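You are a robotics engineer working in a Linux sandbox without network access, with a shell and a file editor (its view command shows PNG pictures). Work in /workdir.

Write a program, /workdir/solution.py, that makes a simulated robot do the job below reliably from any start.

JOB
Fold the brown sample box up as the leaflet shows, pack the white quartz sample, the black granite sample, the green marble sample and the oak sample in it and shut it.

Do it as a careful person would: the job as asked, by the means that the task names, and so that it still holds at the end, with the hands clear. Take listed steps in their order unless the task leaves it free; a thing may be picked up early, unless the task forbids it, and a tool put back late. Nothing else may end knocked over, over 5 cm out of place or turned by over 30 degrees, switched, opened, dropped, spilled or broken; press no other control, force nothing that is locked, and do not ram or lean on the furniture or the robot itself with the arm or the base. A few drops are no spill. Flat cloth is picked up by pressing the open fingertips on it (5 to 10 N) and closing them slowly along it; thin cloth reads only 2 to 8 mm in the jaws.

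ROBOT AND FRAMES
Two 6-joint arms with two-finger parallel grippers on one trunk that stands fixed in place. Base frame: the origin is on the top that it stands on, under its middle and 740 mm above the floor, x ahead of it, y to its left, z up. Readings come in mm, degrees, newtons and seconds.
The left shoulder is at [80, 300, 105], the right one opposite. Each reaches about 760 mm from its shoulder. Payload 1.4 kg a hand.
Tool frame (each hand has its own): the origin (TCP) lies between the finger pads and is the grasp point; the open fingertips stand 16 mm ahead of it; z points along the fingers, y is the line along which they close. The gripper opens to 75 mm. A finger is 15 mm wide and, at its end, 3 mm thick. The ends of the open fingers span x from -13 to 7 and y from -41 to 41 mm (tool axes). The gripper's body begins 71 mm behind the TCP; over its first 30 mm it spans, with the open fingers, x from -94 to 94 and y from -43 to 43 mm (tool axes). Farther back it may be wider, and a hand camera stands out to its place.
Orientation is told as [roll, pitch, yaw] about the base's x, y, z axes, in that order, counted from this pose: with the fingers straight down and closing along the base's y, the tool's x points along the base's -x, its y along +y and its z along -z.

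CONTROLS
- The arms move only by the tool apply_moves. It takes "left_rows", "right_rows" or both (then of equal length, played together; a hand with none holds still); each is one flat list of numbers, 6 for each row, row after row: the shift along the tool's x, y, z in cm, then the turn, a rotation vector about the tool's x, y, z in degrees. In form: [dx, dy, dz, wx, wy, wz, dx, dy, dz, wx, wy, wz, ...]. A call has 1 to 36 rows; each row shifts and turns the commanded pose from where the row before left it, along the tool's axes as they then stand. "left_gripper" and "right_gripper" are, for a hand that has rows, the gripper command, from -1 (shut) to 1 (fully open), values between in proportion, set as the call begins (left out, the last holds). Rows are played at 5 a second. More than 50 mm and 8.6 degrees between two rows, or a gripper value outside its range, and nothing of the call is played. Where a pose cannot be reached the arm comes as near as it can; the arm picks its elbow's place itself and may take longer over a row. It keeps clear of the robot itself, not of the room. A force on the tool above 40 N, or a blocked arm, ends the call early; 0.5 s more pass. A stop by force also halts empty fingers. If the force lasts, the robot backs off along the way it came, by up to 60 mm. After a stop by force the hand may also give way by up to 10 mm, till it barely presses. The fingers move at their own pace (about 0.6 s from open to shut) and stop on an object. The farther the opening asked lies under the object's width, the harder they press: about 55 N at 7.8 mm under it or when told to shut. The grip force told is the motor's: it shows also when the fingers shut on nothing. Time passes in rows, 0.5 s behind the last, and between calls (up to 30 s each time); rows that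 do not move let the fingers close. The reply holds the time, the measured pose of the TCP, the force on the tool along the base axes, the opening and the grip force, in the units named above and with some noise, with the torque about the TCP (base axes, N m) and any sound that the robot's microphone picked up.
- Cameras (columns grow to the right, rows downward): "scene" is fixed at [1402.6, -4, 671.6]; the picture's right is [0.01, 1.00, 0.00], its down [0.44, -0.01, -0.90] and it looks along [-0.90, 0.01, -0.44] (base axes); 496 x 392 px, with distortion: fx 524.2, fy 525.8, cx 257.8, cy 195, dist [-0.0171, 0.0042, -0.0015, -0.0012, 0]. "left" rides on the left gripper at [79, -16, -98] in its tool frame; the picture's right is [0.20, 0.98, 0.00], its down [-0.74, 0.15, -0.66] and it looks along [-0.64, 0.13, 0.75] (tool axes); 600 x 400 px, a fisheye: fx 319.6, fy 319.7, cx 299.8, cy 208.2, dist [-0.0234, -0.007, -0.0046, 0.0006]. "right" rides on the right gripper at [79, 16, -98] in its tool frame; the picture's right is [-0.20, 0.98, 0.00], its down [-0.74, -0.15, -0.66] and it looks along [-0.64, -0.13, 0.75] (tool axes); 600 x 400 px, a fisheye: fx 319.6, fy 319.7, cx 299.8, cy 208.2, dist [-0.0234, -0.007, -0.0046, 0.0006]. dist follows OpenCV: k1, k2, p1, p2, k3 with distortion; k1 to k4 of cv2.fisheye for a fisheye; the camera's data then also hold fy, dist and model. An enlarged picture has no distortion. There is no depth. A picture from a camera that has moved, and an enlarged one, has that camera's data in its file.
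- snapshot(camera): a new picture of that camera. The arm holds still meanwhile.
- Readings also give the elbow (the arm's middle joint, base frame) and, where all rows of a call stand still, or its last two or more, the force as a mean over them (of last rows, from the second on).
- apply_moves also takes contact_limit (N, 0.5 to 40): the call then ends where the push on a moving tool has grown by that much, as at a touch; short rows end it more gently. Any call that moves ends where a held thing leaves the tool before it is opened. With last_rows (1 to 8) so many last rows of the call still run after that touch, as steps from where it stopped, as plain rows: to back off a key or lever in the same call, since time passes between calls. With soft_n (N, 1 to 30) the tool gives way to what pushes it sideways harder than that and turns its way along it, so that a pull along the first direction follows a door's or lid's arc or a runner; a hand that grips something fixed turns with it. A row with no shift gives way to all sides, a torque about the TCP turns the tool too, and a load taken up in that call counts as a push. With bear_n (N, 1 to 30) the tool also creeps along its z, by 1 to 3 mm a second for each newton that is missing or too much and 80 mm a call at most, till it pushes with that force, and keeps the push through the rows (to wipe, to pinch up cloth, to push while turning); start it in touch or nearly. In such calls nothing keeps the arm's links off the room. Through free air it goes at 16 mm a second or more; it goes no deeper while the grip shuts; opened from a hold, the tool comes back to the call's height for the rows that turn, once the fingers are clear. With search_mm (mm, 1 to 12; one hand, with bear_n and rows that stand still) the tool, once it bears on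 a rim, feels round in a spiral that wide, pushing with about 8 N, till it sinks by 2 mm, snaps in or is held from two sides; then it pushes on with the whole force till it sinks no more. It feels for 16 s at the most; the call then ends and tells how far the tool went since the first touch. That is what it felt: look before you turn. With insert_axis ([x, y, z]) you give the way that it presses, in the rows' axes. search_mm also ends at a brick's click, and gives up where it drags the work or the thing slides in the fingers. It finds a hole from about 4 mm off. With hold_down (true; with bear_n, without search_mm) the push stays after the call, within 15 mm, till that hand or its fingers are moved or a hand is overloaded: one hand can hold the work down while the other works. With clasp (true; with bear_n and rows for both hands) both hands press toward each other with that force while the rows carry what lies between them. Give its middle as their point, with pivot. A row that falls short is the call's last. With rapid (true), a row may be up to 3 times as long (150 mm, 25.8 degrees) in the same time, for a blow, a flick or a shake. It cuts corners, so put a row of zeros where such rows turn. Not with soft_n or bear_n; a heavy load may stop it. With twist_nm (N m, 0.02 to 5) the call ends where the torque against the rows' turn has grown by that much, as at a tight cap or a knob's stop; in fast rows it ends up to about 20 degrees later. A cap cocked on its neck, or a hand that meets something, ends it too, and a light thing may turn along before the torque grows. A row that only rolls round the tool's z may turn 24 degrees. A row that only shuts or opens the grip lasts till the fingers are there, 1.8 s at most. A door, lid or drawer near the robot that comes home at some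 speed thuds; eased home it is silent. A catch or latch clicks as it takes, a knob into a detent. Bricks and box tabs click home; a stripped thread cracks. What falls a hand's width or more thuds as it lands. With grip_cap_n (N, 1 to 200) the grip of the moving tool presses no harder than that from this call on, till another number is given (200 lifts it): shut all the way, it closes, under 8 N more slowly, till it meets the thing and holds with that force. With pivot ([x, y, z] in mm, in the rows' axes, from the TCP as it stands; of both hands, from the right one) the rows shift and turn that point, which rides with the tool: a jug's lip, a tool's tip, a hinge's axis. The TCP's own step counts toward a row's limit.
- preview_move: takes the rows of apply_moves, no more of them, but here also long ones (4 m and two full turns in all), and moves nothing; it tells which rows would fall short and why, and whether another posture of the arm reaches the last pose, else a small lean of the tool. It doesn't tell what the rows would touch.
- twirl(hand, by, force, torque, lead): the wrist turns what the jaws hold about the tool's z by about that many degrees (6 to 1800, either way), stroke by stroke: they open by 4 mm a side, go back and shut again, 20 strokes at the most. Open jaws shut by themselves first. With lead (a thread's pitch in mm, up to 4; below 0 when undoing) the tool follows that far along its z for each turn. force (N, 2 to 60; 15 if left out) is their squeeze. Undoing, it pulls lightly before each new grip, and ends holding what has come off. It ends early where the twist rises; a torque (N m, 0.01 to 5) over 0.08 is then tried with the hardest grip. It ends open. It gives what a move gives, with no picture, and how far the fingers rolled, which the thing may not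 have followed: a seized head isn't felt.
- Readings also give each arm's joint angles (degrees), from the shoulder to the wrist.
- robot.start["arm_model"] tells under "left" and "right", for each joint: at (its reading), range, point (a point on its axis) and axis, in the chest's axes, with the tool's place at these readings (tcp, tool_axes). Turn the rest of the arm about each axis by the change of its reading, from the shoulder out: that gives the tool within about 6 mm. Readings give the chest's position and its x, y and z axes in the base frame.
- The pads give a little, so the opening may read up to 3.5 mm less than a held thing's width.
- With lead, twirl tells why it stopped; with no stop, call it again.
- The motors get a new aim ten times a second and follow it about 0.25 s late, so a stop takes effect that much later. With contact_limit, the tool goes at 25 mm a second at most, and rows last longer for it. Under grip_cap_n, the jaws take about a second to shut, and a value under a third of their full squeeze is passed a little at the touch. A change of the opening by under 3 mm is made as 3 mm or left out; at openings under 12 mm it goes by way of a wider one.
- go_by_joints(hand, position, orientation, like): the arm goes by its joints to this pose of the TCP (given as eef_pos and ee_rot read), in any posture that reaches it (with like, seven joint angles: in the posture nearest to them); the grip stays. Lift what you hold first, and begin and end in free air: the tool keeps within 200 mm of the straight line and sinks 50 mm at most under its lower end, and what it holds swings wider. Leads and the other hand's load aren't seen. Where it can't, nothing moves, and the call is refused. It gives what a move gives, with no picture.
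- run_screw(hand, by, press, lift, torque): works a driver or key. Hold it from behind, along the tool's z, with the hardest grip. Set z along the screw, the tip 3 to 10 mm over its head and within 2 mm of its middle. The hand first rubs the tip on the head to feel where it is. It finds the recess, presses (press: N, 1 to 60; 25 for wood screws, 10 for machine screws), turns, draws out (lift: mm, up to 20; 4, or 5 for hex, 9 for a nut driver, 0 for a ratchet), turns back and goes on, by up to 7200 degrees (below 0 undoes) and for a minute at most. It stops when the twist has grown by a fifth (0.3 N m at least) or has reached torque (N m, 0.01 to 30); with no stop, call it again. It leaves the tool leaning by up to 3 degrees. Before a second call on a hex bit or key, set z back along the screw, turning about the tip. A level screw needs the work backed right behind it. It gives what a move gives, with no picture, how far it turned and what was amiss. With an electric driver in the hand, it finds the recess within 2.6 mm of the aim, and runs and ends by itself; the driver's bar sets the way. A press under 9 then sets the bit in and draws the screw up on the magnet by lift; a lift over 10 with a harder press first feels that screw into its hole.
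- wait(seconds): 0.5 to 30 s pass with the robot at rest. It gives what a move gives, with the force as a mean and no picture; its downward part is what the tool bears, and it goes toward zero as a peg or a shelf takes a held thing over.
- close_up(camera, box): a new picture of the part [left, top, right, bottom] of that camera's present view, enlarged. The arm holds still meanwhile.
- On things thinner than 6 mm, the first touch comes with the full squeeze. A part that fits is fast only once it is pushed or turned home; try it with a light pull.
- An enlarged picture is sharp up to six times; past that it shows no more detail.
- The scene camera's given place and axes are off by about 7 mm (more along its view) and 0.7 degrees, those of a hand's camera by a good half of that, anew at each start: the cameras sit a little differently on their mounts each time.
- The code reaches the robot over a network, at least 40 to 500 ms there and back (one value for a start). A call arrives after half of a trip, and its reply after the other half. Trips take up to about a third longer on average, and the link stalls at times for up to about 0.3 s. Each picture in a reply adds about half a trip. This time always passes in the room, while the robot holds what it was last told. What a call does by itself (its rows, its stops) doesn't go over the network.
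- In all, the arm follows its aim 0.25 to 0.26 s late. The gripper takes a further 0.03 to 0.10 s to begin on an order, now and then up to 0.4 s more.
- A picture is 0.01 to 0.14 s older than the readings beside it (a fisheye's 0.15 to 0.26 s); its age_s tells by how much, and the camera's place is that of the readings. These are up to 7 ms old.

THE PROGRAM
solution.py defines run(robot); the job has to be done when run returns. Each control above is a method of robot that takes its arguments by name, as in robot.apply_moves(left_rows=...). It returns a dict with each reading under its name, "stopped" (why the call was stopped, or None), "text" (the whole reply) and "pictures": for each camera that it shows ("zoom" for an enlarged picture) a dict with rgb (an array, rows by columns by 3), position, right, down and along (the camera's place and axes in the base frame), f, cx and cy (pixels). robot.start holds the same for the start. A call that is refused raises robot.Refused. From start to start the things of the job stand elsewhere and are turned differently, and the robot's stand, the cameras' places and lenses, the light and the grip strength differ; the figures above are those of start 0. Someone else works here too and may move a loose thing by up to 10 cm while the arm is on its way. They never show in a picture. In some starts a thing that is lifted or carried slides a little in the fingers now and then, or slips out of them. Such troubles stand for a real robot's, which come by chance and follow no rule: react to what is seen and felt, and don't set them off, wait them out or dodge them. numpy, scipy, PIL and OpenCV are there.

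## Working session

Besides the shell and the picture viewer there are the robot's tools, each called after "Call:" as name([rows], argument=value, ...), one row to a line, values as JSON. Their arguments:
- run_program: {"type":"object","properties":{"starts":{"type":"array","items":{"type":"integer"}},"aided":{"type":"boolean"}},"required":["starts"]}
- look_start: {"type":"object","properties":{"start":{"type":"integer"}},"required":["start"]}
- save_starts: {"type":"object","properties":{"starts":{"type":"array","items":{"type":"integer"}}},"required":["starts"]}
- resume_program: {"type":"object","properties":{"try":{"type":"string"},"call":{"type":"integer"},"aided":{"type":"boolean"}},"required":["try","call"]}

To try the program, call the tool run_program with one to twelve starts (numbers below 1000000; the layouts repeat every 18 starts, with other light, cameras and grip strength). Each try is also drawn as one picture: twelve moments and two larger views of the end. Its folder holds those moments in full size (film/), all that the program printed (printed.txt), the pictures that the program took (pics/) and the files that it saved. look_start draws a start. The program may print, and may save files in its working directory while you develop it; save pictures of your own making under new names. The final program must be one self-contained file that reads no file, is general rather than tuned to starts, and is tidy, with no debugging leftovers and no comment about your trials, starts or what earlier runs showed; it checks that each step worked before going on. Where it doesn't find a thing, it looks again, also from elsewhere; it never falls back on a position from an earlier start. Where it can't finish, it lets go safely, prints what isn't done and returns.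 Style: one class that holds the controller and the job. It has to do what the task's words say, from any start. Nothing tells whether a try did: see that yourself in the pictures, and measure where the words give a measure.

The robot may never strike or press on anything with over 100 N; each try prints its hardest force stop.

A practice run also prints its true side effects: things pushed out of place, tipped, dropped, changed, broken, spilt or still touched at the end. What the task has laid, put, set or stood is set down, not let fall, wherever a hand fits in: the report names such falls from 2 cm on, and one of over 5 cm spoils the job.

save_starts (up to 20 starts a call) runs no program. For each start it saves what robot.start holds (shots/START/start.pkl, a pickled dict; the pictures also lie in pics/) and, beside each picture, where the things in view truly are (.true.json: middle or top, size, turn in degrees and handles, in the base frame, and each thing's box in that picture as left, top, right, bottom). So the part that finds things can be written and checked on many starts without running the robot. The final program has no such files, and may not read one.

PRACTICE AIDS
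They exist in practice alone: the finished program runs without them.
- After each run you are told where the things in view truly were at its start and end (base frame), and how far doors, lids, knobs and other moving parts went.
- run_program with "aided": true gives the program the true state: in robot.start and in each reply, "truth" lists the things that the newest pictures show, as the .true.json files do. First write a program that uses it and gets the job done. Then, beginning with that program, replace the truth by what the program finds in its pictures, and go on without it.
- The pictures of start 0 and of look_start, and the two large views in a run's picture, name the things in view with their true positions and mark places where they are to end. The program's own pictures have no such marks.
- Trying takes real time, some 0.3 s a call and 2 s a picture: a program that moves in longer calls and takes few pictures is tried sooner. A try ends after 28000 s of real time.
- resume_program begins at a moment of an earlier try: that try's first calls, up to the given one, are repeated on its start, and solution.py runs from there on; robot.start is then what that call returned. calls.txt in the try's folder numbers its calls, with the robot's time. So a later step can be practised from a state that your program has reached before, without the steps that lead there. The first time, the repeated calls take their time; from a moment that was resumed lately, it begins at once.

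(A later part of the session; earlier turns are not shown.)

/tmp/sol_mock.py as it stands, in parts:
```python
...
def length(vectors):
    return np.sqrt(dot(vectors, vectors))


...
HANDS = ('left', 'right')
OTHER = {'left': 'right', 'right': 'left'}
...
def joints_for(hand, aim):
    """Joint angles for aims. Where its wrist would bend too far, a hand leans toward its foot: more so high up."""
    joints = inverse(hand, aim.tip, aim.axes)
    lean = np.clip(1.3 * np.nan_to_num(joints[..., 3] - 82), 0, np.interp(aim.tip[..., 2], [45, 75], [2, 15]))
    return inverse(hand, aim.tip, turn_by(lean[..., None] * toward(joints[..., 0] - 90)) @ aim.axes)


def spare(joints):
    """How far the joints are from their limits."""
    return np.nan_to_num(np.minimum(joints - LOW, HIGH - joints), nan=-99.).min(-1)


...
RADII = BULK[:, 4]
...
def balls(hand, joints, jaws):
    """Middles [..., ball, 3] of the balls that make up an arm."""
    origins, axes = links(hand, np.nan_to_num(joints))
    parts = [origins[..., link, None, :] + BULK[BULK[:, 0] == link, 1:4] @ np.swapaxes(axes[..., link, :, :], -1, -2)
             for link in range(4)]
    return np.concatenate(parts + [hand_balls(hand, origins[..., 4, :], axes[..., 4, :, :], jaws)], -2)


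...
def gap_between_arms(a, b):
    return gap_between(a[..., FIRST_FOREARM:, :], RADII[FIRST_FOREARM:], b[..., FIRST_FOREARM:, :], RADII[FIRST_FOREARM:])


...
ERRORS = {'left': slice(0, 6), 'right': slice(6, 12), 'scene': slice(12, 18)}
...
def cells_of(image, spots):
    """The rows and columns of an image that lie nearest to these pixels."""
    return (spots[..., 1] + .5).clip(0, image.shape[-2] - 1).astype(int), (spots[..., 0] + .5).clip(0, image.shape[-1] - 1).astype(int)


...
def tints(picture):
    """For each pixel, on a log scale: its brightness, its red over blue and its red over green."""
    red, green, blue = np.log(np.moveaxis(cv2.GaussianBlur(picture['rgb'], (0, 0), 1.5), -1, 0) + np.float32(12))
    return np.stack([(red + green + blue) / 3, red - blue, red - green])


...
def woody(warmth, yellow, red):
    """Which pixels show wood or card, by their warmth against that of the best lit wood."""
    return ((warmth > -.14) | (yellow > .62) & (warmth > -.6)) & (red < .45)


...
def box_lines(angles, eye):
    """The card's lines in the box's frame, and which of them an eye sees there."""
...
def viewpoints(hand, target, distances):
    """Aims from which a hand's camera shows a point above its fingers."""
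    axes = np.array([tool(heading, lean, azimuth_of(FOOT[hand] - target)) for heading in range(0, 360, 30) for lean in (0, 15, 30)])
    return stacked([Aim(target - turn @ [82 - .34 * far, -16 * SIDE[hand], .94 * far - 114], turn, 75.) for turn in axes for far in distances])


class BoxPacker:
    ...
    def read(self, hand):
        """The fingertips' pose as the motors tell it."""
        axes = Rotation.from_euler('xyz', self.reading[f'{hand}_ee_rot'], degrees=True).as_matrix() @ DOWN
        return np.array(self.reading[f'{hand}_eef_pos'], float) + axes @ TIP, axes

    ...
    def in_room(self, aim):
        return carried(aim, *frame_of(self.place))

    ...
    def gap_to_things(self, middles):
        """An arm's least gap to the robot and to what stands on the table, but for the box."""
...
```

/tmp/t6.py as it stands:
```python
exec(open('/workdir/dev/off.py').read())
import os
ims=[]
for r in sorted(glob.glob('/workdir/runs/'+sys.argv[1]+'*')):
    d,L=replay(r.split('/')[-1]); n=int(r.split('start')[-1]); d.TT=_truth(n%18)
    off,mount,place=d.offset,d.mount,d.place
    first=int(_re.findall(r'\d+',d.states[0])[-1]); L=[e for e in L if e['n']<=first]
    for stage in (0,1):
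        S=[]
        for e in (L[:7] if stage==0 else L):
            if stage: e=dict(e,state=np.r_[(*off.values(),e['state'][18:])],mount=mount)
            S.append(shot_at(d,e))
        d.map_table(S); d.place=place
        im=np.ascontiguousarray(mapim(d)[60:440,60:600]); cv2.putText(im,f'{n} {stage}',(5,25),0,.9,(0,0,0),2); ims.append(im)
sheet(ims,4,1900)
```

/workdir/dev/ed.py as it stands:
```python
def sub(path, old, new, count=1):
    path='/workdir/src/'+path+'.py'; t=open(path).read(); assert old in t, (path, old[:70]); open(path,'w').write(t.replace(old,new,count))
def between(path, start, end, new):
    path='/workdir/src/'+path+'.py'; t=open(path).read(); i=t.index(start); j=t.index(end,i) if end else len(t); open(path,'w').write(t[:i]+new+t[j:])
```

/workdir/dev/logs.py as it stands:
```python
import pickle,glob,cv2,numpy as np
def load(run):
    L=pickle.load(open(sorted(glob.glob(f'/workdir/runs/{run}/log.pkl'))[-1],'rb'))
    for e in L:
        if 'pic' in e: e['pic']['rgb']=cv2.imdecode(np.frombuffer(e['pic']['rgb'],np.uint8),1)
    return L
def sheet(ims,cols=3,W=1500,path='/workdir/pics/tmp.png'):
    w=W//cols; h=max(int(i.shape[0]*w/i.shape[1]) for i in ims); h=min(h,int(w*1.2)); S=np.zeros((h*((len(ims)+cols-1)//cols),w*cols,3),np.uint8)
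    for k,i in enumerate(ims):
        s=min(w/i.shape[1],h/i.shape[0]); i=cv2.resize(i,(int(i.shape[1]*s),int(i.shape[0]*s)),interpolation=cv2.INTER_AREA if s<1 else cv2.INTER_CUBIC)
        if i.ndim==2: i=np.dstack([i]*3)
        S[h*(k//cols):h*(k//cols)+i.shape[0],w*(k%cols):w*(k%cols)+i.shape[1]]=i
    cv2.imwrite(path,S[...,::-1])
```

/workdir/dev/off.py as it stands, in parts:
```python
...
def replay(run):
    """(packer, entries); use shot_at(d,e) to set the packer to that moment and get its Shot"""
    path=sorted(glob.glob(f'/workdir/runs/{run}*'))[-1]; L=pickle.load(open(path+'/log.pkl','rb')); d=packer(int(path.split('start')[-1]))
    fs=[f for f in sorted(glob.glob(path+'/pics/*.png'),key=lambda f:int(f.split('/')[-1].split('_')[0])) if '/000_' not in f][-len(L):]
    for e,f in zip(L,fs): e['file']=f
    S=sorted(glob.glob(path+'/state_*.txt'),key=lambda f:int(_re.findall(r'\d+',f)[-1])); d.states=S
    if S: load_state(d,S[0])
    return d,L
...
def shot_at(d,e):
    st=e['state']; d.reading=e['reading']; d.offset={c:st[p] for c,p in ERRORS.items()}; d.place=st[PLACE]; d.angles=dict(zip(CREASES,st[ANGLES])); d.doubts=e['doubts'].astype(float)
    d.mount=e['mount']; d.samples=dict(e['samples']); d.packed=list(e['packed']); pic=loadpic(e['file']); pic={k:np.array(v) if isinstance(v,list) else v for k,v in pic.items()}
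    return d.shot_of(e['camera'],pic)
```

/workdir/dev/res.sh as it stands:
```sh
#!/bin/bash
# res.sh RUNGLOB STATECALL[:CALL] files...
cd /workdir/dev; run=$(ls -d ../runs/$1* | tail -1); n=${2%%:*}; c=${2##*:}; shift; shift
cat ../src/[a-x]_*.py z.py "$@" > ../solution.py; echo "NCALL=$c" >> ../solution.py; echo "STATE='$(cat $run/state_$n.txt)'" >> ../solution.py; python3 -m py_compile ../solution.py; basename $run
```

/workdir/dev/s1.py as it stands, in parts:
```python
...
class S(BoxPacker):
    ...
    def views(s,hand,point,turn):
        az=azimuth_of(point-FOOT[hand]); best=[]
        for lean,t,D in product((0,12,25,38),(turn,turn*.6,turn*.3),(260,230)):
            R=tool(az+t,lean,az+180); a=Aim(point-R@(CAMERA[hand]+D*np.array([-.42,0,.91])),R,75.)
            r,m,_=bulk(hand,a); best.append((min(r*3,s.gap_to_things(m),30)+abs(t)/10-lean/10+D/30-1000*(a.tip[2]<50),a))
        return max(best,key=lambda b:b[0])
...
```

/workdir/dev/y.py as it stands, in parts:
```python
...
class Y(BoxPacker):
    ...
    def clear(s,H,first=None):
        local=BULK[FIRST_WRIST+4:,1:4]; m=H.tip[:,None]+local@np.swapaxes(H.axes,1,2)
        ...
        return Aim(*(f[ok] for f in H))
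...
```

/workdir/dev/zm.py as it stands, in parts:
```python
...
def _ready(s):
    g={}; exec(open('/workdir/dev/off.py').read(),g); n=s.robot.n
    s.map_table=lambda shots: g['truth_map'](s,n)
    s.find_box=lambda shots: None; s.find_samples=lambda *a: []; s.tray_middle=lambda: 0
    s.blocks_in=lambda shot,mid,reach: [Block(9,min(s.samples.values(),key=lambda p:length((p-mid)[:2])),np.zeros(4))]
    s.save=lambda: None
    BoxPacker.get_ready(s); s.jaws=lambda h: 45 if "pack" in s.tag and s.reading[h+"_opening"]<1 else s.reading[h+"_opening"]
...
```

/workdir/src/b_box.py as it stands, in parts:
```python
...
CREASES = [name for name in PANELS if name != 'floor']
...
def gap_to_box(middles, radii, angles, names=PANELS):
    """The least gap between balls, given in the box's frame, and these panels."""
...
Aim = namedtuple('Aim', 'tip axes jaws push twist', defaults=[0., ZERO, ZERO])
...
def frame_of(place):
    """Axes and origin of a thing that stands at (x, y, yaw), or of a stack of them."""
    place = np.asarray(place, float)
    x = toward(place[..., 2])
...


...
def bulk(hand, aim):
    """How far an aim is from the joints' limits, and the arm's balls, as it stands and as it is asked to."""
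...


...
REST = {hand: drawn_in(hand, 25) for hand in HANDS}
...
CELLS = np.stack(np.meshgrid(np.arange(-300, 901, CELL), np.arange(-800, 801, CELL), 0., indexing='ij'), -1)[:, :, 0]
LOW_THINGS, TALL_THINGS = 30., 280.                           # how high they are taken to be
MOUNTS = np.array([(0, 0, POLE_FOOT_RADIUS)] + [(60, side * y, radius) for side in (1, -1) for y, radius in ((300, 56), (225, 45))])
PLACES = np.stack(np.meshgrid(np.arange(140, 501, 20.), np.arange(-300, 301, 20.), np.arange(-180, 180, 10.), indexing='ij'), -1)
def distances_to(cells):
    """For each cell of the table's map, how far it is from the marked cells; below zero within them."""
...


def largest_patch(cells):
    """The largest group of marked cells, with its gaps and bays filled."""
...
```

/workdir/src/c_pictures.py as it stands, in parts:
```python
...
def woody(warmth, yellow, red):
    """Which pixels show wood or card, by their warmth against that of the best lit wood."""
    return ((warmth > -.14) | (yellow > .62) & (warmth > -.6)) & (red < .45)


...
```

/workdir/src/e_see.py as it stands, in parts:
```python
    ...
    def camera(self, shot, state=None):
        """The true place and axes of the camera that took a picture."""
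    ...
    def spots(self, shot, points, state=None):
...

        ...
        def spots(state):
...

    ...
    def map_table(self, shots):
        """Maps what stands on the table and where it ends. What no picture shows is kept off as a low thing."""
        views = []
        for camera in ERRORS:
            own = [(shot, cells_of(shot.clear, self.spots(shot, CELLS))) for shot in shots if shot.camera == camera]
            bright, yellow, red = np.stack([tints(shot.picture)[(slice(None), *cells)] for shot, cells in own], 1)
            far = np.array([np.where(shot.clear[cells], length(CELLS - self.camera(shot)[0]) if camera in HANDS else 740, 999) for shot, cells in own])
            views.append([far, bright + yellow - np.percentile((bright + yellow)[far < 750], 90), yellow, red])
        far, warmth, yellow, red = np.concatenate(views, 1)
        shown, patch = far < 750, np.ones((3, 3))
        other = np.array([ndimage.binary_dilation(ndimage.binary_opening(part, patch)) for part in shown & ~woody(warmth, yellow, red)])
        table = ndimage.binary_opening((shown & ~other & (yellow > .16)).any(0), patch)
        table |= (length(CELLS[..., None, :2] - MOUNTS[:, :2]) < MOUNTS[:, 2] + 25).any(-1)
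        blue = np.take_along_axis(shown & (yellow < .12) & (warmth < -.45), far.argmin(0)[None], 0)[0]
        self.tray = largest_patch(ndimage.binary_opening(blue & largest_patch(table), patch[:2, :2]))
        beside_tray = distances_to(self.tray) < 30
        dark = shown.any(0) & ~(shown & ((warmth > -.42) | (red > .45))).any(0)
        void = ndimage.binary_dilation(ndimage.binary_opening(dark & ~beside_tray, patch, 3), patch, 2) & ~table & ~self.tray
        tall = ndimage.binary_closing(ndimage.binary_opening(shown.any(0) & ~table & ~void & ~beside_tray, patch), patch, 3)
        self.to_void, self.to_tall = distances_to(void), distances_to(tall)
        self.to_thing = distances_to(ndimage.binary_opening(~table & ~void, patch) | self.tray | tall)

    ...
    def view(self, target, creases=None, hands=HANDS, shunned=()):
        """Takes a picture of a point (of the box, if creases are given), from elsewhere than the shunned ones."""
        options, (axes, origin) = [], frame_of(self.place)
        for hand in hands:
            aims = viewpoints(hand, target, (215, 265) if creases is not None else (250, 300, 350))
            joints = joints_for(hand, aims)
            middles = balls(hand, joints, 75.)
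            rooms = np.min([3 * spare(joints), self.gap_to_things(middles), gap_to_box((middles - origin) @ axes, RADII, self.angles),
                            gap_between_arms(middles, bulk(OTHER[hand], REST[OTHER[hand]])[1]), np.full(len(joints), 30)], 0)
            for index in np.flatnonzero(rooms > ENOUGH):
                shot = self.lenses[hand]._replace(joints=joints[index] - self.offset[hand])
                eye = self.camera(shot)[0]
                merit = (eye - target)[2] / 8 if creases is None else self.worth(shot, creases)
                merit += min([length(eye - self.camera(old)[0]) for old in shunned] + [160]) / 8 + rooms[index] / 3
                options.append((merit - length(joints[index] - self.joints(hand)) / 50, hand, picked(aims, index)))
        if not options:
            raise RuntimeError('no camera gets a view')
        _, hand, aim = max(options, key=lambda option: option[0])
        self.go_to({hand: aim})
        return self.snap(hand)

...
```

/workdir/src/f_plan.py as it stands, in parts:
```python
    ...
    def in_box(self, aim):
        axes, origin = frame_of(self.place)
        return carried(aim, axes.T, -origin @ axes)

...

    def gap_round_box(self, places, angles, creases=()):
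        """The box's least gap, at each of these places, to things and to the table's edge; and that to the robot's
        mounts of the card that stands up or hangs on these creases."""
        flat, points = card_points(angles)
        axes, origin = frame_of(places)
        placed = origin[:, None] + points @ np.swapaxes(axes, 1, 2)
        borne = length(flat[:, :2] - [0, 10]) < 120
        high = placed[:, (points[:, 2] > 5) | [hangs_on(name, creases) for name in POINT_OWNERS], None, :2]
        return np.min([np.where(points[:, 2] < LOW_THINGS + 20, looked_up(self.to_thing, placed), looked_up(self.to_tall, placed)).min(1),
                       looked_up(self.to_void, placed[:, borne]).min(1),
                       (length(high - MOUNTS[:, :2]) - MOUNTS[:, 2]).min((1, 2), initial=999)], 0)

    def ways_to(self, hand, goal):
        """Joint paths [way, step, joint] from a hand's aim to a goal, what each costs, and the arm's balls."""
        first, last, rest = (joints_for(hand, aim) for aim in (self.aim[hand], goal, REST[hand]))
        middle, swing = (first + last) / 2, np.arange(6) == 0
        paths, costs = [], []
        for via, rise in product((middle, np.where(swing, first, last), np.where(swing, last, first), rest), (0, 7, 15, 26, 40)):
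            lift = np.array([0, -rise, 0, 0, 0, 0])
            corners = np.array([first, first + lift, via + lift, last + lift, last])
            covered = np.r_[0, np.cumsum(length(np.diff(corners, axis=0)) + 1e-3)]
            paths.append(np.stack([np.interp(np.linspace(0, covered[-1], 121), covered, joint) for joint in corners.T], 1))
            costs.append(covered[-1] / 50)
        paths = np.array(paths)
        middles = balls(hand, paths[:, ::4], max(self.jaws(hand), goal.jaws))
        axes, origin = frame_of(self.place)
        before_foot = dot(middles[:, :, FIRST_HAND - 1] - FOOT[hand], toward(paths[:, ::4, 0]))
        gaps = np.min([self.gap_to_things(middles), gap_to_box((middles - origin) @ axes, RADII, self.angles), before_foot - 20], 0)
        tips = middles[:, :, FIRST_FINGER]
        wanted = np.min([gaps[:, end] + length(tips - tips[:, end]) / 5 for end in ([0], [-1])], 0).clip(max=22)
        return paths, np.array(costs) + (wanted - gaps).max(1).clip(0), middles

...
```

View /workdir/pics/tmp.png

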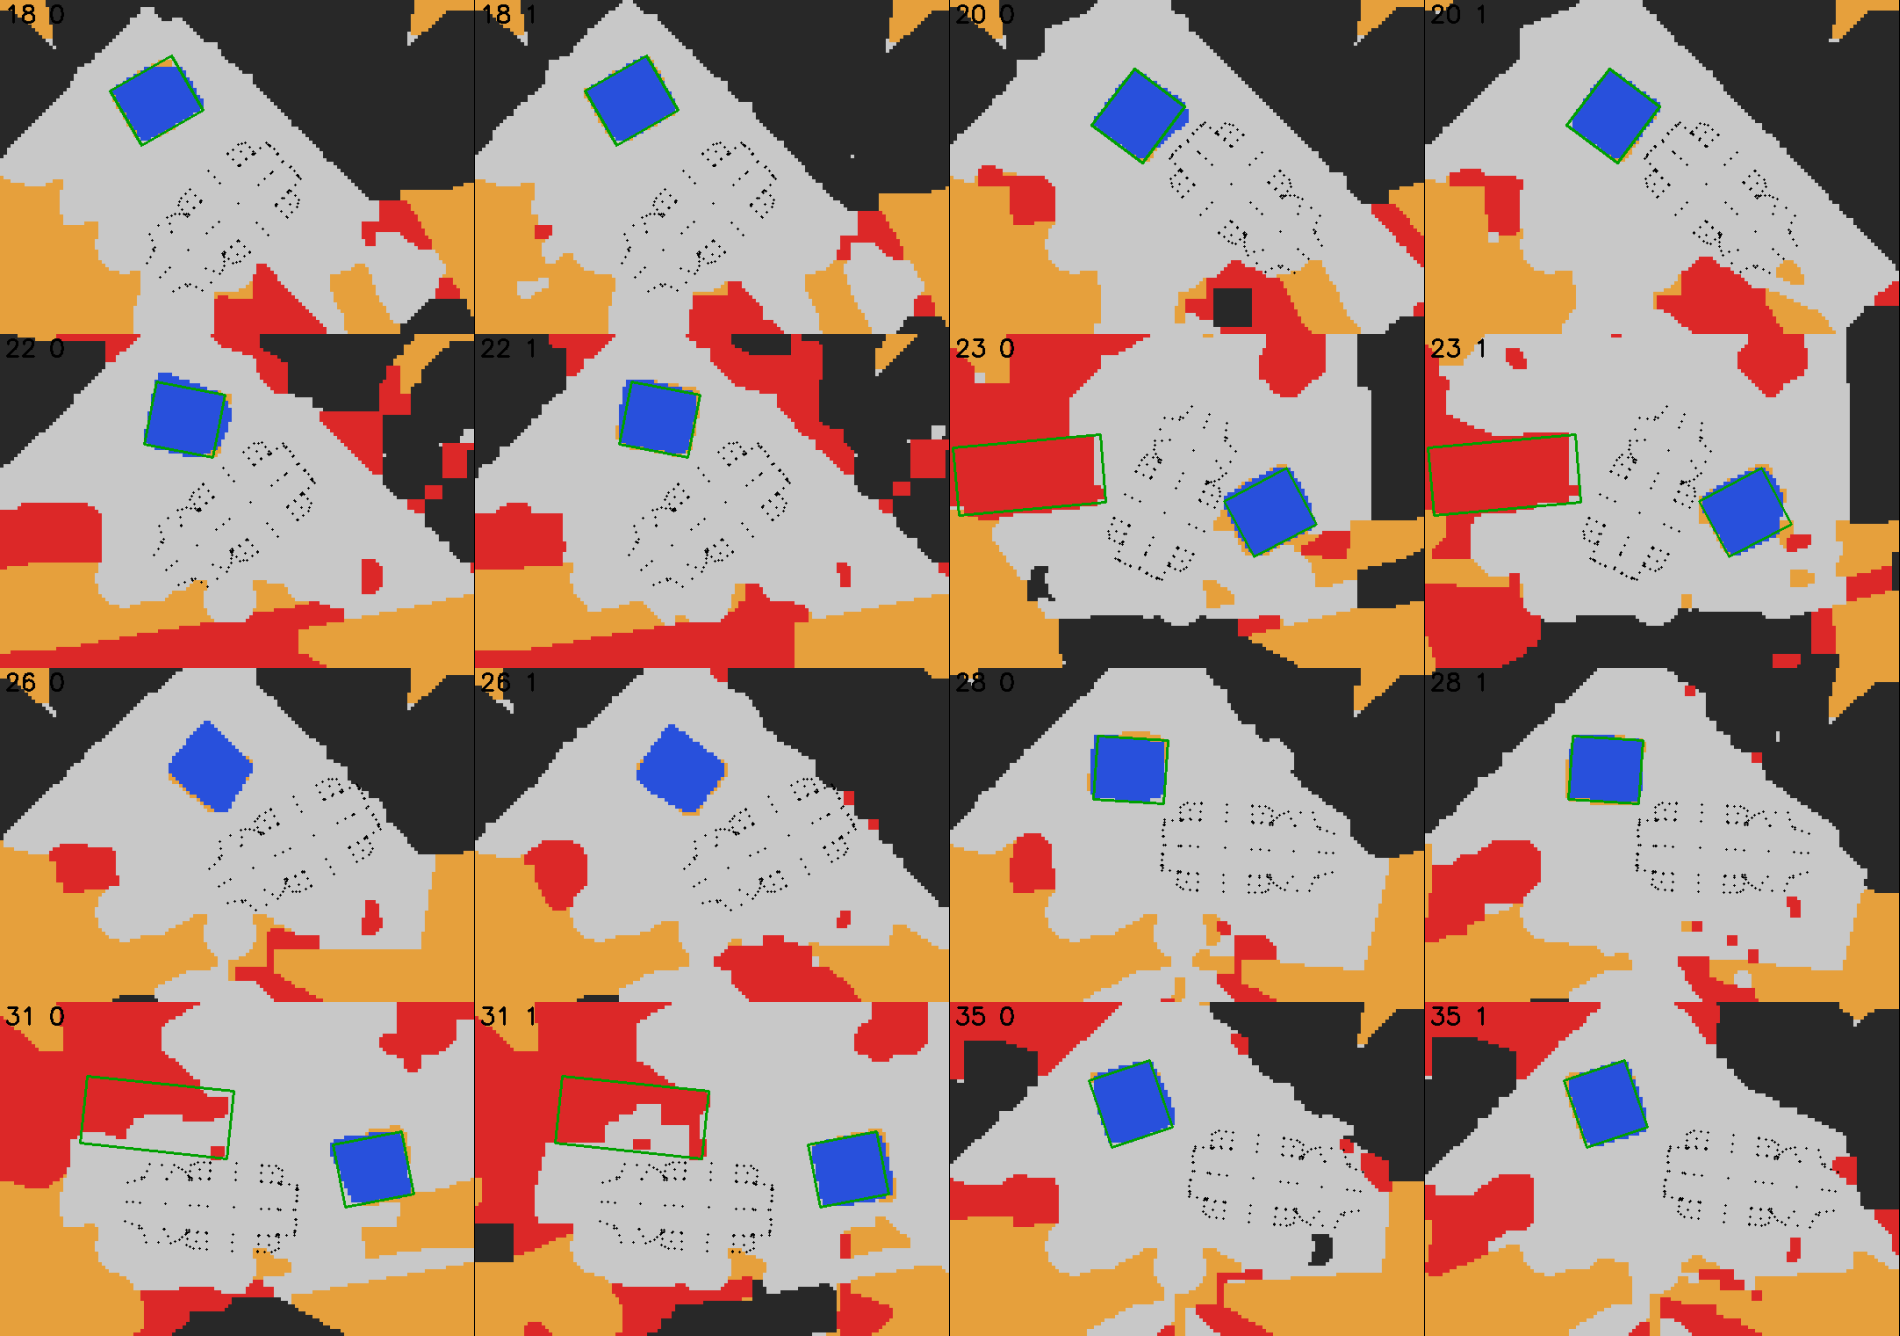

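```bash
cd /workdir; cat > /tmp/p1.py <<'E'
import sys; sys.path.insert(0,'/workdir/dev')
from ed import *
between('e_see',"            views.append([far, bright + yellow","        table |= ","""            warmth = bright + yellow - np.percentile((bright + yellow)[far < 750], 90)
            wood = woody(warmth, yellow, red) & (far < 750)
            views.append([far, warmth, yellow, red, wood & (yellow > .45 * np.median(yellow[wood]))])
        far, warmth, yellow, red, wood = np.concatenate(views, 1)
        shown, patch = far < 750, np.ones((3, 3))
        other = [ndimage.binary_closing(ndimage.binary_opening(part, patch), patch, 3) for part in shown & (wood == 0)]
        table = ndimage.binary_opening((shown & ~ndimage.binary_dilation(other, patch[None])).any(0), patch)
""")
sub('e_see',"ndimage.binary_closing(ndimage.binary_opening(shown.any(0) & ~table & ~void & ~beside_tray, patch), patch, 3)","ndimage.binary_closing(ndimage.binary_opening(shown.any(0) & ~table & ~void & ~beside_tray, patch, 2), patch, 3)")
sub('b_box',"((300, 56), (225, 45))","((225, 45), (300, 56), (375, 45))")
E
python3 /tmp/p1.py;  OMP_NUM_THREADS=1 python3 /tmp/t6.py 080
```

```text
(no output)
```

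View /workdir/pics/tmp.png

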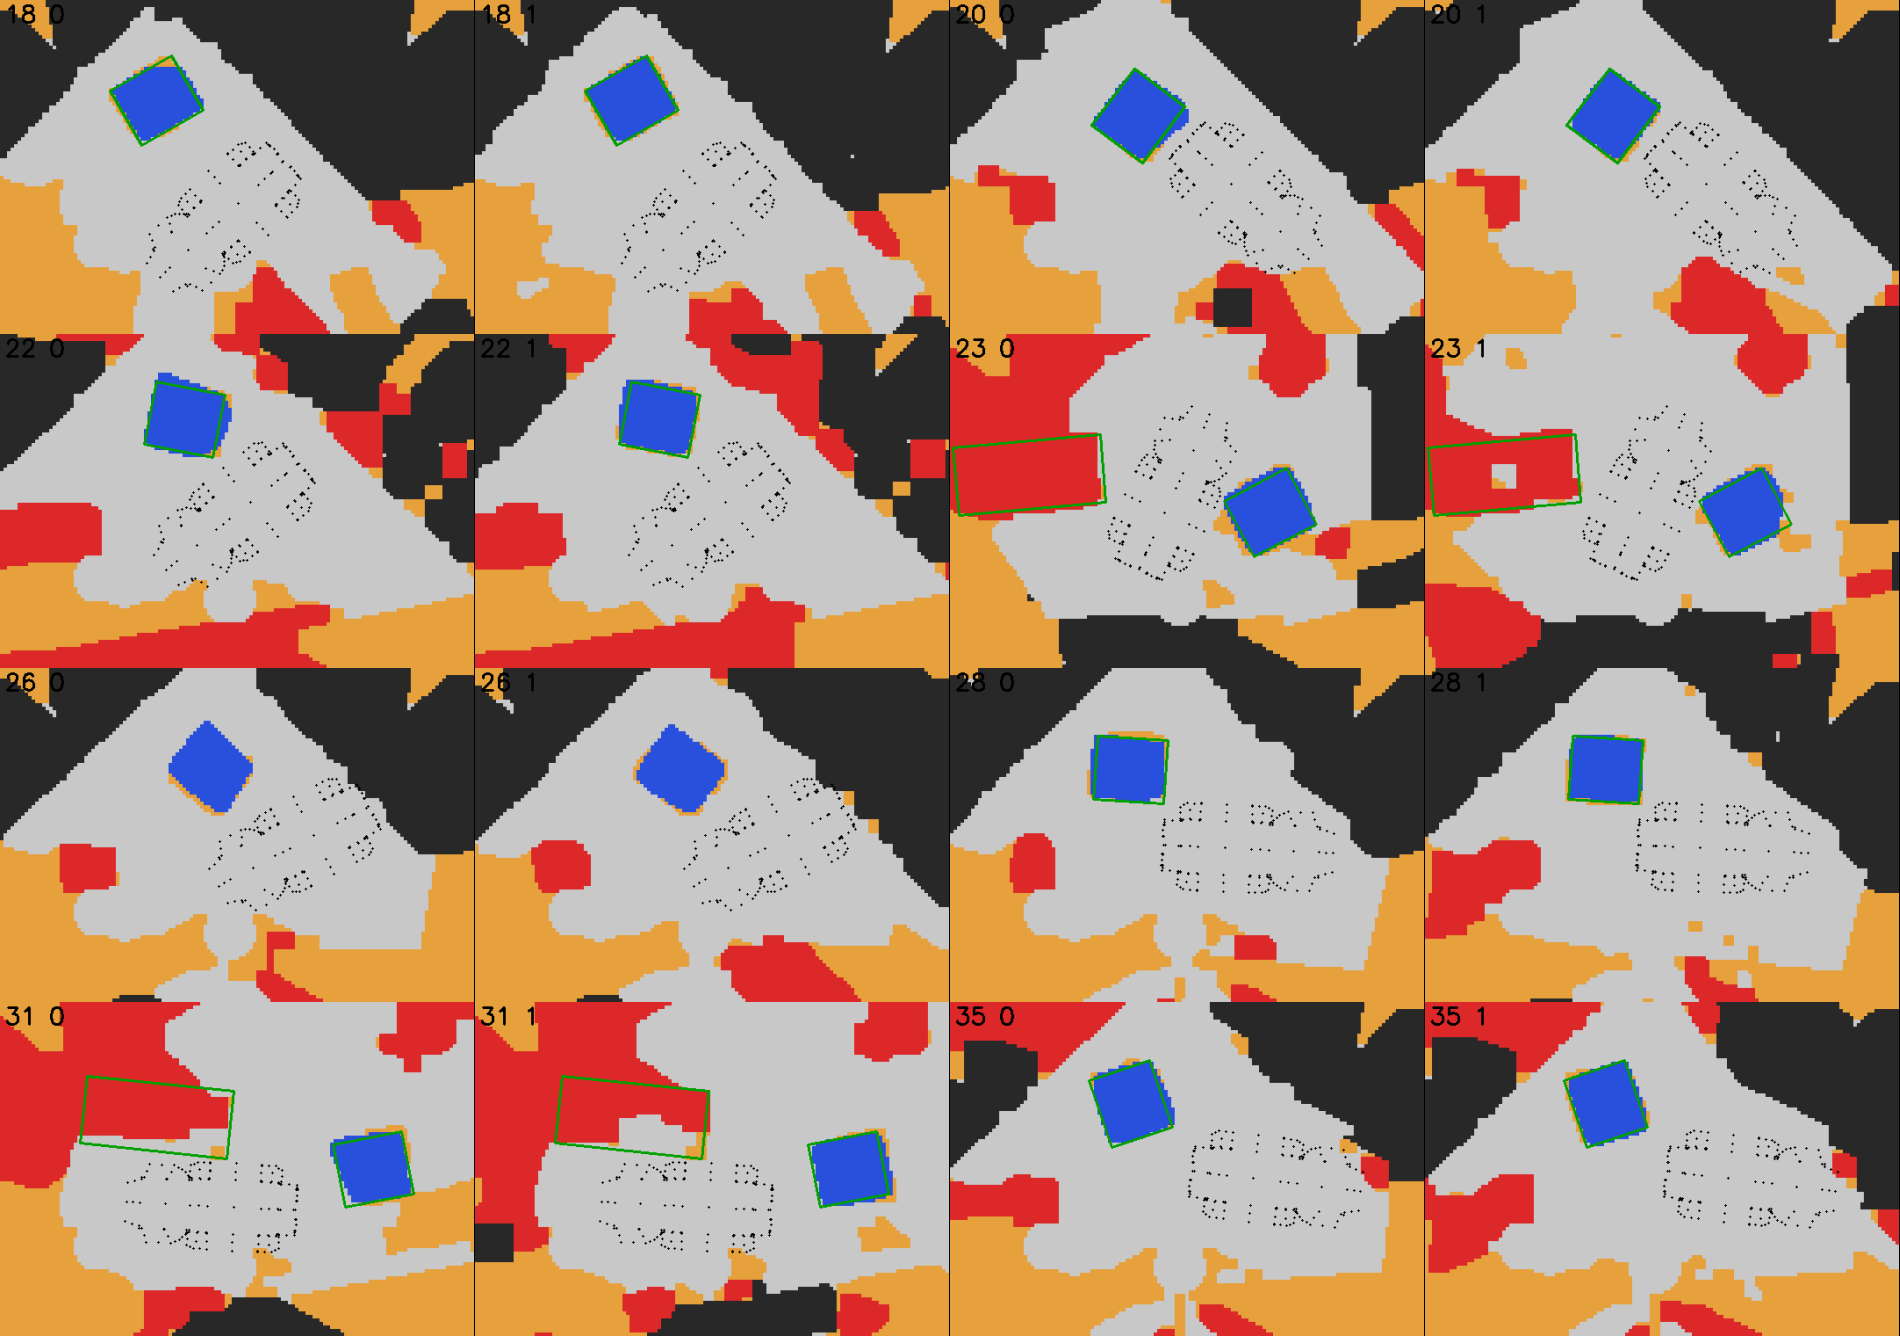

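```bash
cd /workdir; cat > /tmp/p1.py <<'E'
import sys; sys.path.insert(0,'/workdir/dev')
from ed import *
between('e_see',"        for camera in ERRORS:\n            own","        table |= ","""        for camera in ERRORS:
            own = [(shot, tints(shot.picture), cells_of(shot.clear, self.spots(shot, CELLS))) for shot in shots if shot.camera == camera]
            bright, yellow, red = np.hstack([tones[(slice(None), *cells)][:, shot.clear[cells] > 0] for shot, tones, cells in own])
            lit = np.percentile(bright + yellow, 90)
            pale = .45 * np.median(yellow[woody(bright + yellow - lit, yellow, red)])
            for shot, (bright, yellow, red), cells in own:
                labels = ndimage.label(woody(bright + yellow - lit, yellow, red) & (yellow > pale) & (shot.clear > 0))[0]
                wood = (np.bincount(labels.ravel()) > labels.size / 30)[labels] & (labels > 0)
                far = np.where(shot.clear[cells], length(CELLS - self.camera(shot)[0]) if camera in HANDS else 740, 999)
                views.append([far] + [field[cells] for field in (bright + yellow - lit, yellow, red, wood)])
        far, warmth, yellow, red, wood = np.swapaxes(views, 0, 1)
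        shown, patch = far < 750, np.ones((3, 3))
        other = ndimage.binary_dilation(ndimage.binary_opening(shown & (wood == 0), patch[None]), patch[None])
        table = ndimage.binary_opening((shown & ~other).any(0), patch)
""")
sub('c_pictures',"(warmth > -.14)","(warmth > -.22)")
E
python3 /tmp/p1.py;  OMP_NUM_THREADS=1 python3 /tmp/t6.py 080
```

```text
(no output)
```

View /workdir/pics/tmp.png

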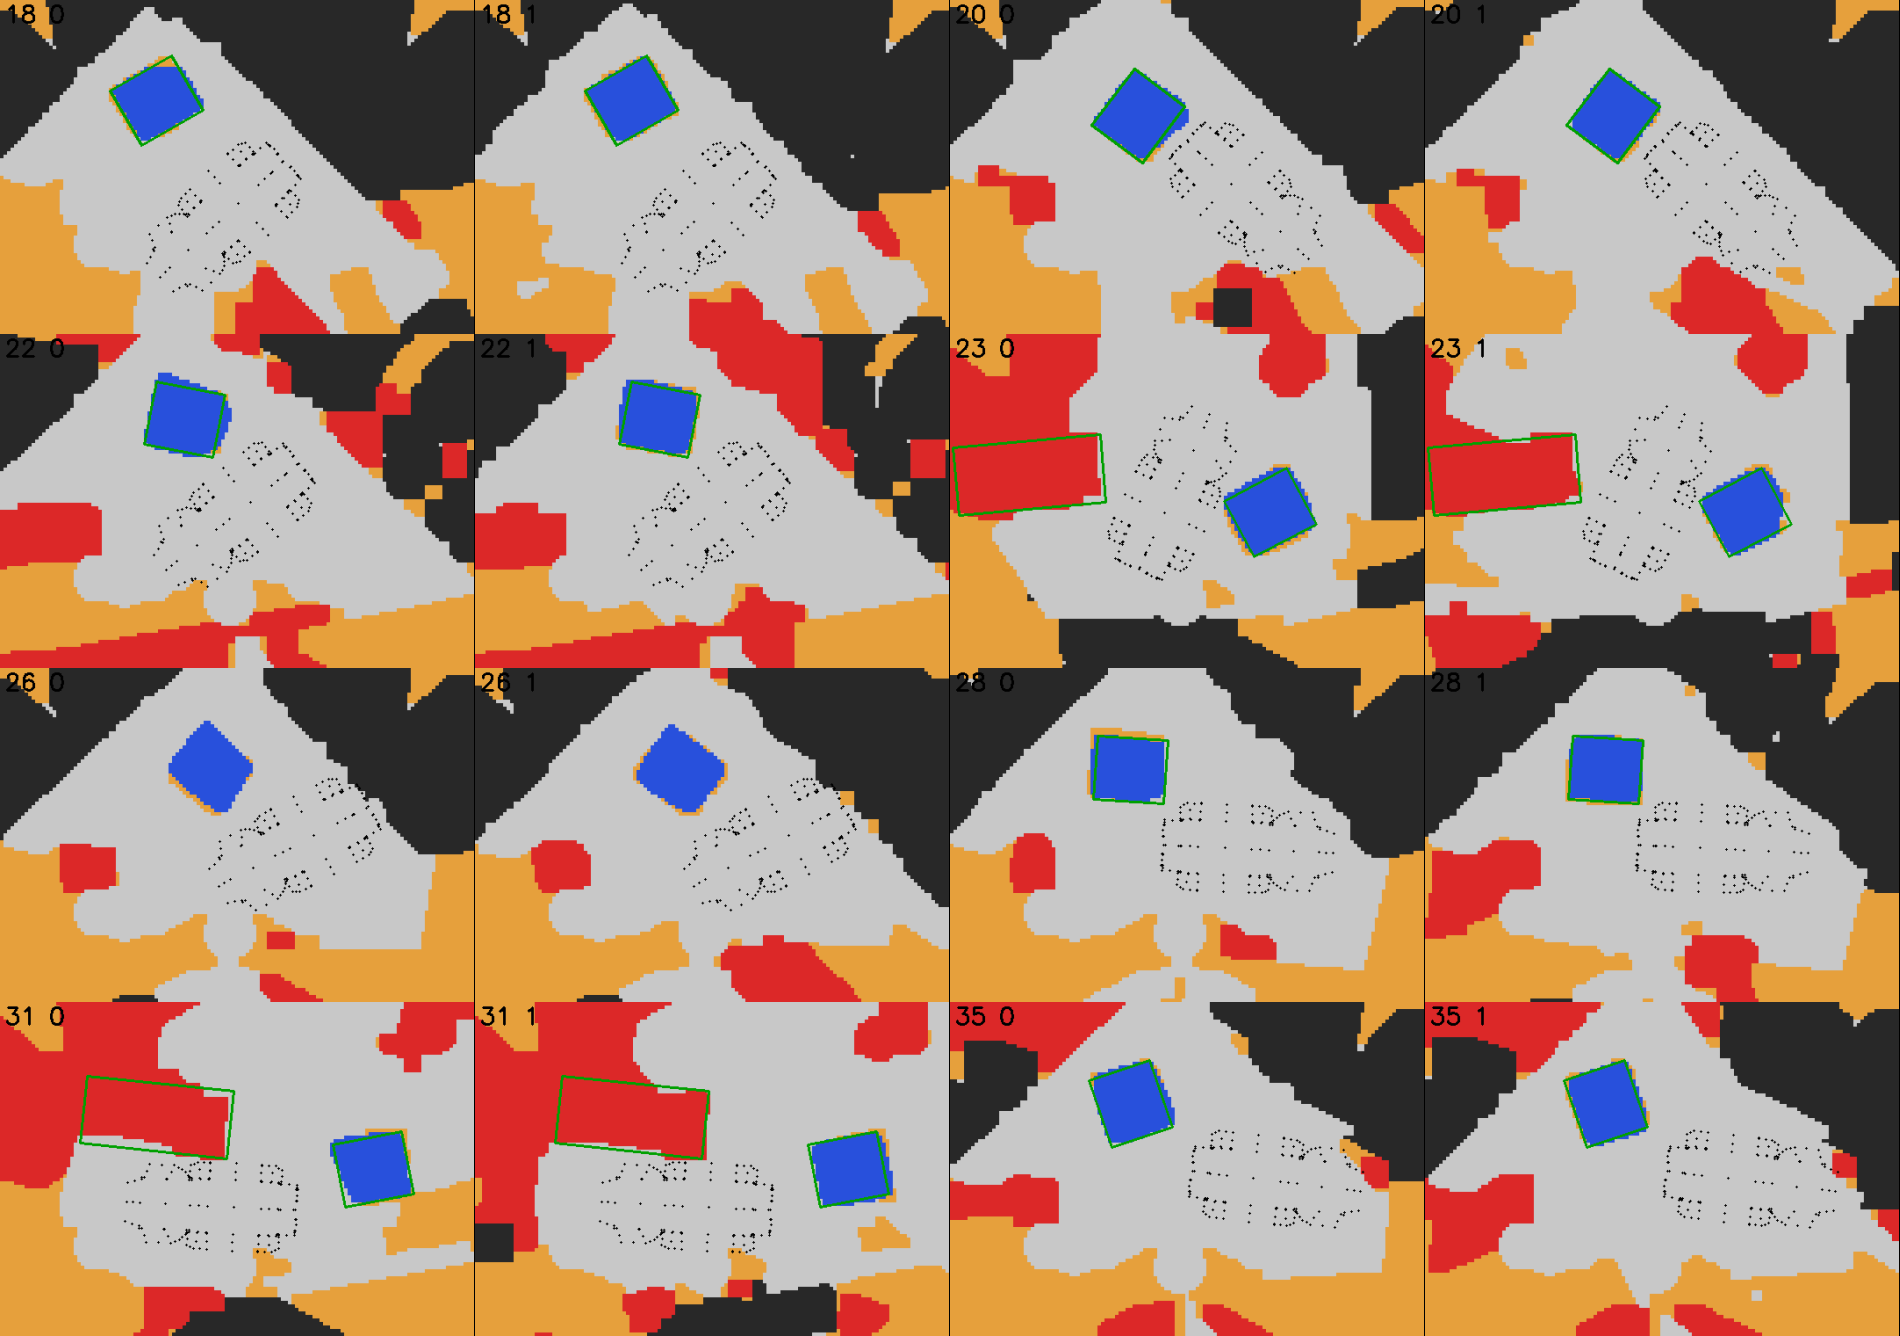

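```bash
cd /workdir; cat > /tmp/p1.py <<'E'
import sys; sys.path.insert(0,'/workdir/dev')
from ed import *
sub('e_see',"""        self.to_void, self.to_tall = distances_to(void)""","""        labels, count = ndimage.label(tall)
        tall &= ndimage.mean(largest_patch(table), labels, range(count + 1))[labels] > .2
        self.to_void, self.to_tall = distances_to(void)""")
E
python3 /tmp/p1.py; cat > /tmp/t8.py <<'E'
exec(open('/workdir/dev/off.py').read())
for run in ('080_start18','080_start20','080_start31'):
    d,L=replay(run); place=d.place; S=[shot_at(d,e) for e in L[:7]]; d.map_table(S); d.place=place; d.angles=dict.fromkeys(CREASES,0.)
    target=d.in_room(Aim(box_lines(d.angles,None)[0].points.mean(0)/2,np.eye(3))).tip; axes,origin=frame_of(d.place)
    for hand in HANDS:
        aims=viewpoints(hand,target,(215,265)); joints=joints_for(hand,aims); middles=balls(hand,joints,75.)
        R=np.array([3*spare(joints),d.gap_to_things(middles),gap_to_box((middles-origin)@axes,RADII,d.angles),gap_between_arms(middles,bulk(OTHER[hand],REST[OTHER[hand]])[1])])
        print(run,hand,target,(R>14).sum(1),(R.min(0)>14).sum(),R[:,R.min(0).argmax()])
E
OMP_NUM_THREADS=1 python3 /tmp/t8.py; tail -n 3 /tmp/mock_17.txt; cat /tmp/mock_15.txt | grep -v STEP | cut -c1-90 | tail -32
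```

```text
080_start18 left [162.2  -8.9   0.8] [48 71 72 72] 47 [ 47.1  42.6  17.3 233. ]
080_start18 right [162.2  -8.9   0.8] [48 72 72 72] 48 [ 96.2  69.4  82.3 258.3]
080_start20 left [ 217.4 -161.2    0.8] [33 72 72 72] 33 [144.4  69.6  73.8 145.9]
080_start20 right [ 217.4 -161.2    0.8] [52 45  0 72] 0 [ 50.4  55.  -19.  441.7]
080_start31 left [172.2   9.7   0.8] [48 72  0 72] 0 [ 48.7  23.7   5.7 255.9]
080_start31 right [172.2   9.7   0.8] [48 70 72 72] 46 [ 69.6  68.3  67.  280.4]
[466 1044s] END cpu 140
END [] after shut the lid
time 1044
[16 29s] DO fold the right side up  left (-1,) room 14 hold -25,0,2 z44,44,-79 up-44,-44
[40 89s] goal 200,-140,130 15 10s
[40 89s] DO move the box 200,-140,130 right (0, 1, 0) room 28 
[53 120s] DO fold the left side up  right (1,) room 18 hold 25,0,2 z-44,0,-90 up0,44
[77 176s] DO fold the right front ear in  left () room 25 hold -35,20,2 z44,-0,-90 up0,44
[92 216s] DO fold the left front ear in  right () room 17 hold 35,20,2 z-31,31,-90 up-31,3
[107 254s] goal 180,-80,-160 13 7s
[107 254s] DO move the box 140,-60,170 right (180, -1, 0) room 31 
[119 279s] DO move the box 160,-40,-180 left (180, 1, 12) room 40 
[131 301s] DO move the box 180,-80,-160 left (180, 1, 12) room 40 
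[143 323s] DO fold the left back ear in  right () room 21 hold 35,-20,2 z0,21,-98 up-15,15
[158 363s] goal 240,-40,-140 20 1s
[158 363s] DO move the box 220,-60,-150 left (180, 1, 12) room 28 
[170 386s] DO move the box 240,-40,-140 right (0, 1, 0) room 40 
[182 409s] DO fold the right back ear in  right () room 24 hold -35,-20,2 z44,-0,-90 up0,-
[197 447s] DO crease the wall top  left (-1,) room 13 hold 0,25,2 z-0,-62,-79 up-44,44
[219 496s] DO fold the front wall up  left (1,) room 14 hold 0,5,2 z-0,-62,-79 up-62,0
[242 550s] DO lock the front wall  left (1,) room 33 hold 0,25,2 z-0,-62,-79 up-44,44
[265 594s] heard: click
[266 596s] heard: click
[267 598s] heard: click
[268 600s] heard: click
[277 622s] DO fold the back wall up  right (1, 50) room 14 
[291 659s] goal 200,-180,0 23 4s
[291 659s] DO move the box 220,-140,-70 left (-90, -1, 20) room 33 
[303 684s] DO move the box 220,-160,-20 left (-90, -1, 35) room 19 
Trying to bend the left wing: no hand can move the box.
[322 713s] DO bend the right wing  left (0,) room 28 hold 0,-40,2 z21,-0,-98 up-21,-0
Trying to bend the left wing: no hand reaches the green marble sample.
[345 763s] END cpu 110
END [('bend the left wing', 2)] after bend the right wing
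time 763
```

```bash
cd /workdir; cat > /tmp/p1.py <<'E'
import sys; sys.path.insert(0,'/workdir/dev')
from ed import *
sub('e_see',"""            rooms = np.min([3 * spare(joints), self.gap_to_things(middles), gap_to_box((middles - origin) @ axes, RADII, self.angles),
""","""            rooms = np.min([3 * spare(joints), self.gap_to_all(middles),
""")
sub('e_see',"options, (axes, origin) = [], frame_of(self.place)","options = []")
sub('f_plan',"""        axes, origin = frame_of(self.place)
        before_foot""","""        before_foot""")
sub('f_plan',"gaps = np.min([self.gap_to_things(middles), gap_to_box((middles - origin) @ axes, RADII, self.angles), before_foot - 20], 0)","gaps = np.minimum(self.gap_to_all(middles), before_foot - 20)")
sub('f_plan',"    def gap_round_box(","""    def gap_to_all(self, middles):
        axes, origin = frame_of(self.place)
        return np.minimum(self.gap_to_things(middles), gap_to_box((middles[..., 2:, :] - origin) @ axes, RADII[2:], self.angles))

    def gap_round_box(""")
E
python3 /tmp/p1.py; cat > dev/e43.py <<'E'
TRIES=2
class Z(Z):
    def get_ready(s):
        super().get_ready(); s.tray=largest_patch(s.tray&(CELLS[...,0]>300)); s.to_tall=distances_to((s.to_tall<0)&(distances_to(s.tray)>60)); s.samples['white quartz']=np.array([527.,187,26])
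E
dev/res.sh 079_start0 553 e43.py
```

```text
079_start0
```

Call:
resume_program(try="079_start0", call=553, aided=true)

```text
start 0: the program ran to its end; ended at 1543 s after 97 calls; force stops 0; side effects: none; picture: runs/082_start0/film.png
truly, at the start (base frame, mm): brown sample box middle [181.0, -24.0, 2.0], turned 44.0 degrees; white quartz sample middle [527.0, 187.0, 14.0], turned -154.0 degrees; brown sample box inside top [179.0, -23.0, 3.0], turned 44.0 degrees; black granite sample middle [410.0, 230.0, 14.0], turned -154.0 degrees; green marble sample middle [458.0, 147.0, 14.0], turned -146.0 degrees; oak sample middle [479.0, 270.0, 14.0], turned -153.0 degrees; blue sample tray middle [469.0, 209.0, 6.0], turned -150.0 degrees; brown sample box inner wall middle [288.0, -136.0, 2.0], turned to 0.0 degrees (shut 90.0, open 0.0); brown sample box wall top middle [269.0, -116.0, 2.0], turned to -0.0 degrees (shut 90.0, open 0.0); brown sample box front wall middle [250.0, -97.0, 2.0], turned to -0.0 degrees (shut 90.0, open 0.0); brown sample box left front ear middle [179.0, -167.0, 2.0], turned to -0.0 degrees (shut 90.0, open 0.0); brown sample box right back ear middle [183.0, 118.0, 2.0], turned to 0.0 degrees (shut 90.0, open 0.0); brown sample box right front ear middle [324.0, -28.0, 2.0], turned to -0.0 degrees (shut 90.0, open 0.0); brown sample box right side middle [253.0, 46.0, 2.0], turned to -0.0 degrees (shut 90.0, open 0.0); brown sample box right lid wing middle [107.0, 182.0, 2.0], turned to 0.0 degrees (shut 90.0, open 0.0); brown sample box left side middle [108.0, -94.0, 2.0], turned to -0.0 degrees (shut 90.0, open 0.0)
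truly, at the end (base frame, mm): brown sample box middle [269.0, 133.0, 2.0], turned -171.0 degrees; brown sample box wall top middle [258.0, 205.0, 50.0], turned to 83.6 degrees (shut 90.0, open 0.0); brown sample box front wall middle [257.0, 209.0, 26.0], turned to 89.4 degrees (shut 90.0, open 0.0); brown sample box lid flap middle [259.0, 197.0, 32.0], turned to 87.7 degrees (shut 90.0, open 0.0); brown sample box inner wall middle [258.0, 202.0, 27.0], turned to 95.5 degrees (shut 90.0, open 0.0); red t-shirt middle [114.0, 567.0, 34.0], its own corners (two of the hem, then the upper outer ends) [[150.0, 572.0, 1.0], [102.0, 538.0, 1.0], [69.0, 477.0, 1.0], [118.0, 633.0, 1.0]], the middle of its top edge [86.0, 545.0, 60.0], 17% lying open; brown sample box lid middle [270.0, 125.0, 51.0], turned to 91.8 degrees (shut 90.0, open 0.0); brown sample box left lid wing middle [338.0, 139.0, 32.0], turned to 98.3 degrees (shut 90.0, open 0.0); brown sample box left side middle [345.0, 144.0, 26.0], turned to 89.1 degrees (shut 90.0, open 0.0); brown sample box right lid wing middle [200.0, 118.0, 32.0], turned to 97.6 degrees (shut 90.0, open 0.0); brown sample box right side middle [193.0, 121.0, 26.0], turned to 89.4 degrees (shut 90.0, open 0.0); blue sample tray middle [469.0, 209.0, 6.0], turned -150.0 degrees; brown sample box left back ear middle [329.0, 67.0, 26.0], turned to 89.5 degrees (shut 90.0, open 0.0); brown sample box back wall middle [280.0, 56.0, 26.0], turned to 87.3 degrees (shut 90.0, open 0.0)
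truly, parts that move: brown sample box inner wall turns from 90 (shut) to 0 (open) degrees: 0 at the start, 0 to 95.6 on the way, 95.5 at the end; brown sample box wall top turns from 90 (shut) to 0 (open) degrees: -0 at the start, -0 to 83.6 on the way, 83.6 at the end; brown sample box front wall turns from 90 (shut) to 0 (open) degrees: -0 at the start, -0 to 90.5 on the way, 89.4 at the end; brown sample box left front ear turns from 90 (shut) to 0 (open) degrees: -0 at the start, -0 to 90.8 on the way, 89.6 at the end; brown sample box right back ear turns from 90 (shut) to 0 (open) degrees: 0 at the start, 0 to 92.7 on the way, 89.4 at the end; brown sample box right front ear turns from 90 (shut) to 0 (open) degrees: -0 at the start, -0 to 89.9 on the way, 89.6 at the end; brown sample box right side turns from 90 (shut) to 0 (open) degrees: -0 at the start, -0 to 89.5 on the way, 89.4 at the end; brown sample box right lid wing turns from 90 (shut) to 0 (open) degrees: 0 at the start, 0 to 98.1 on the way, 97.6 at the end
END [] after shut the lid
```

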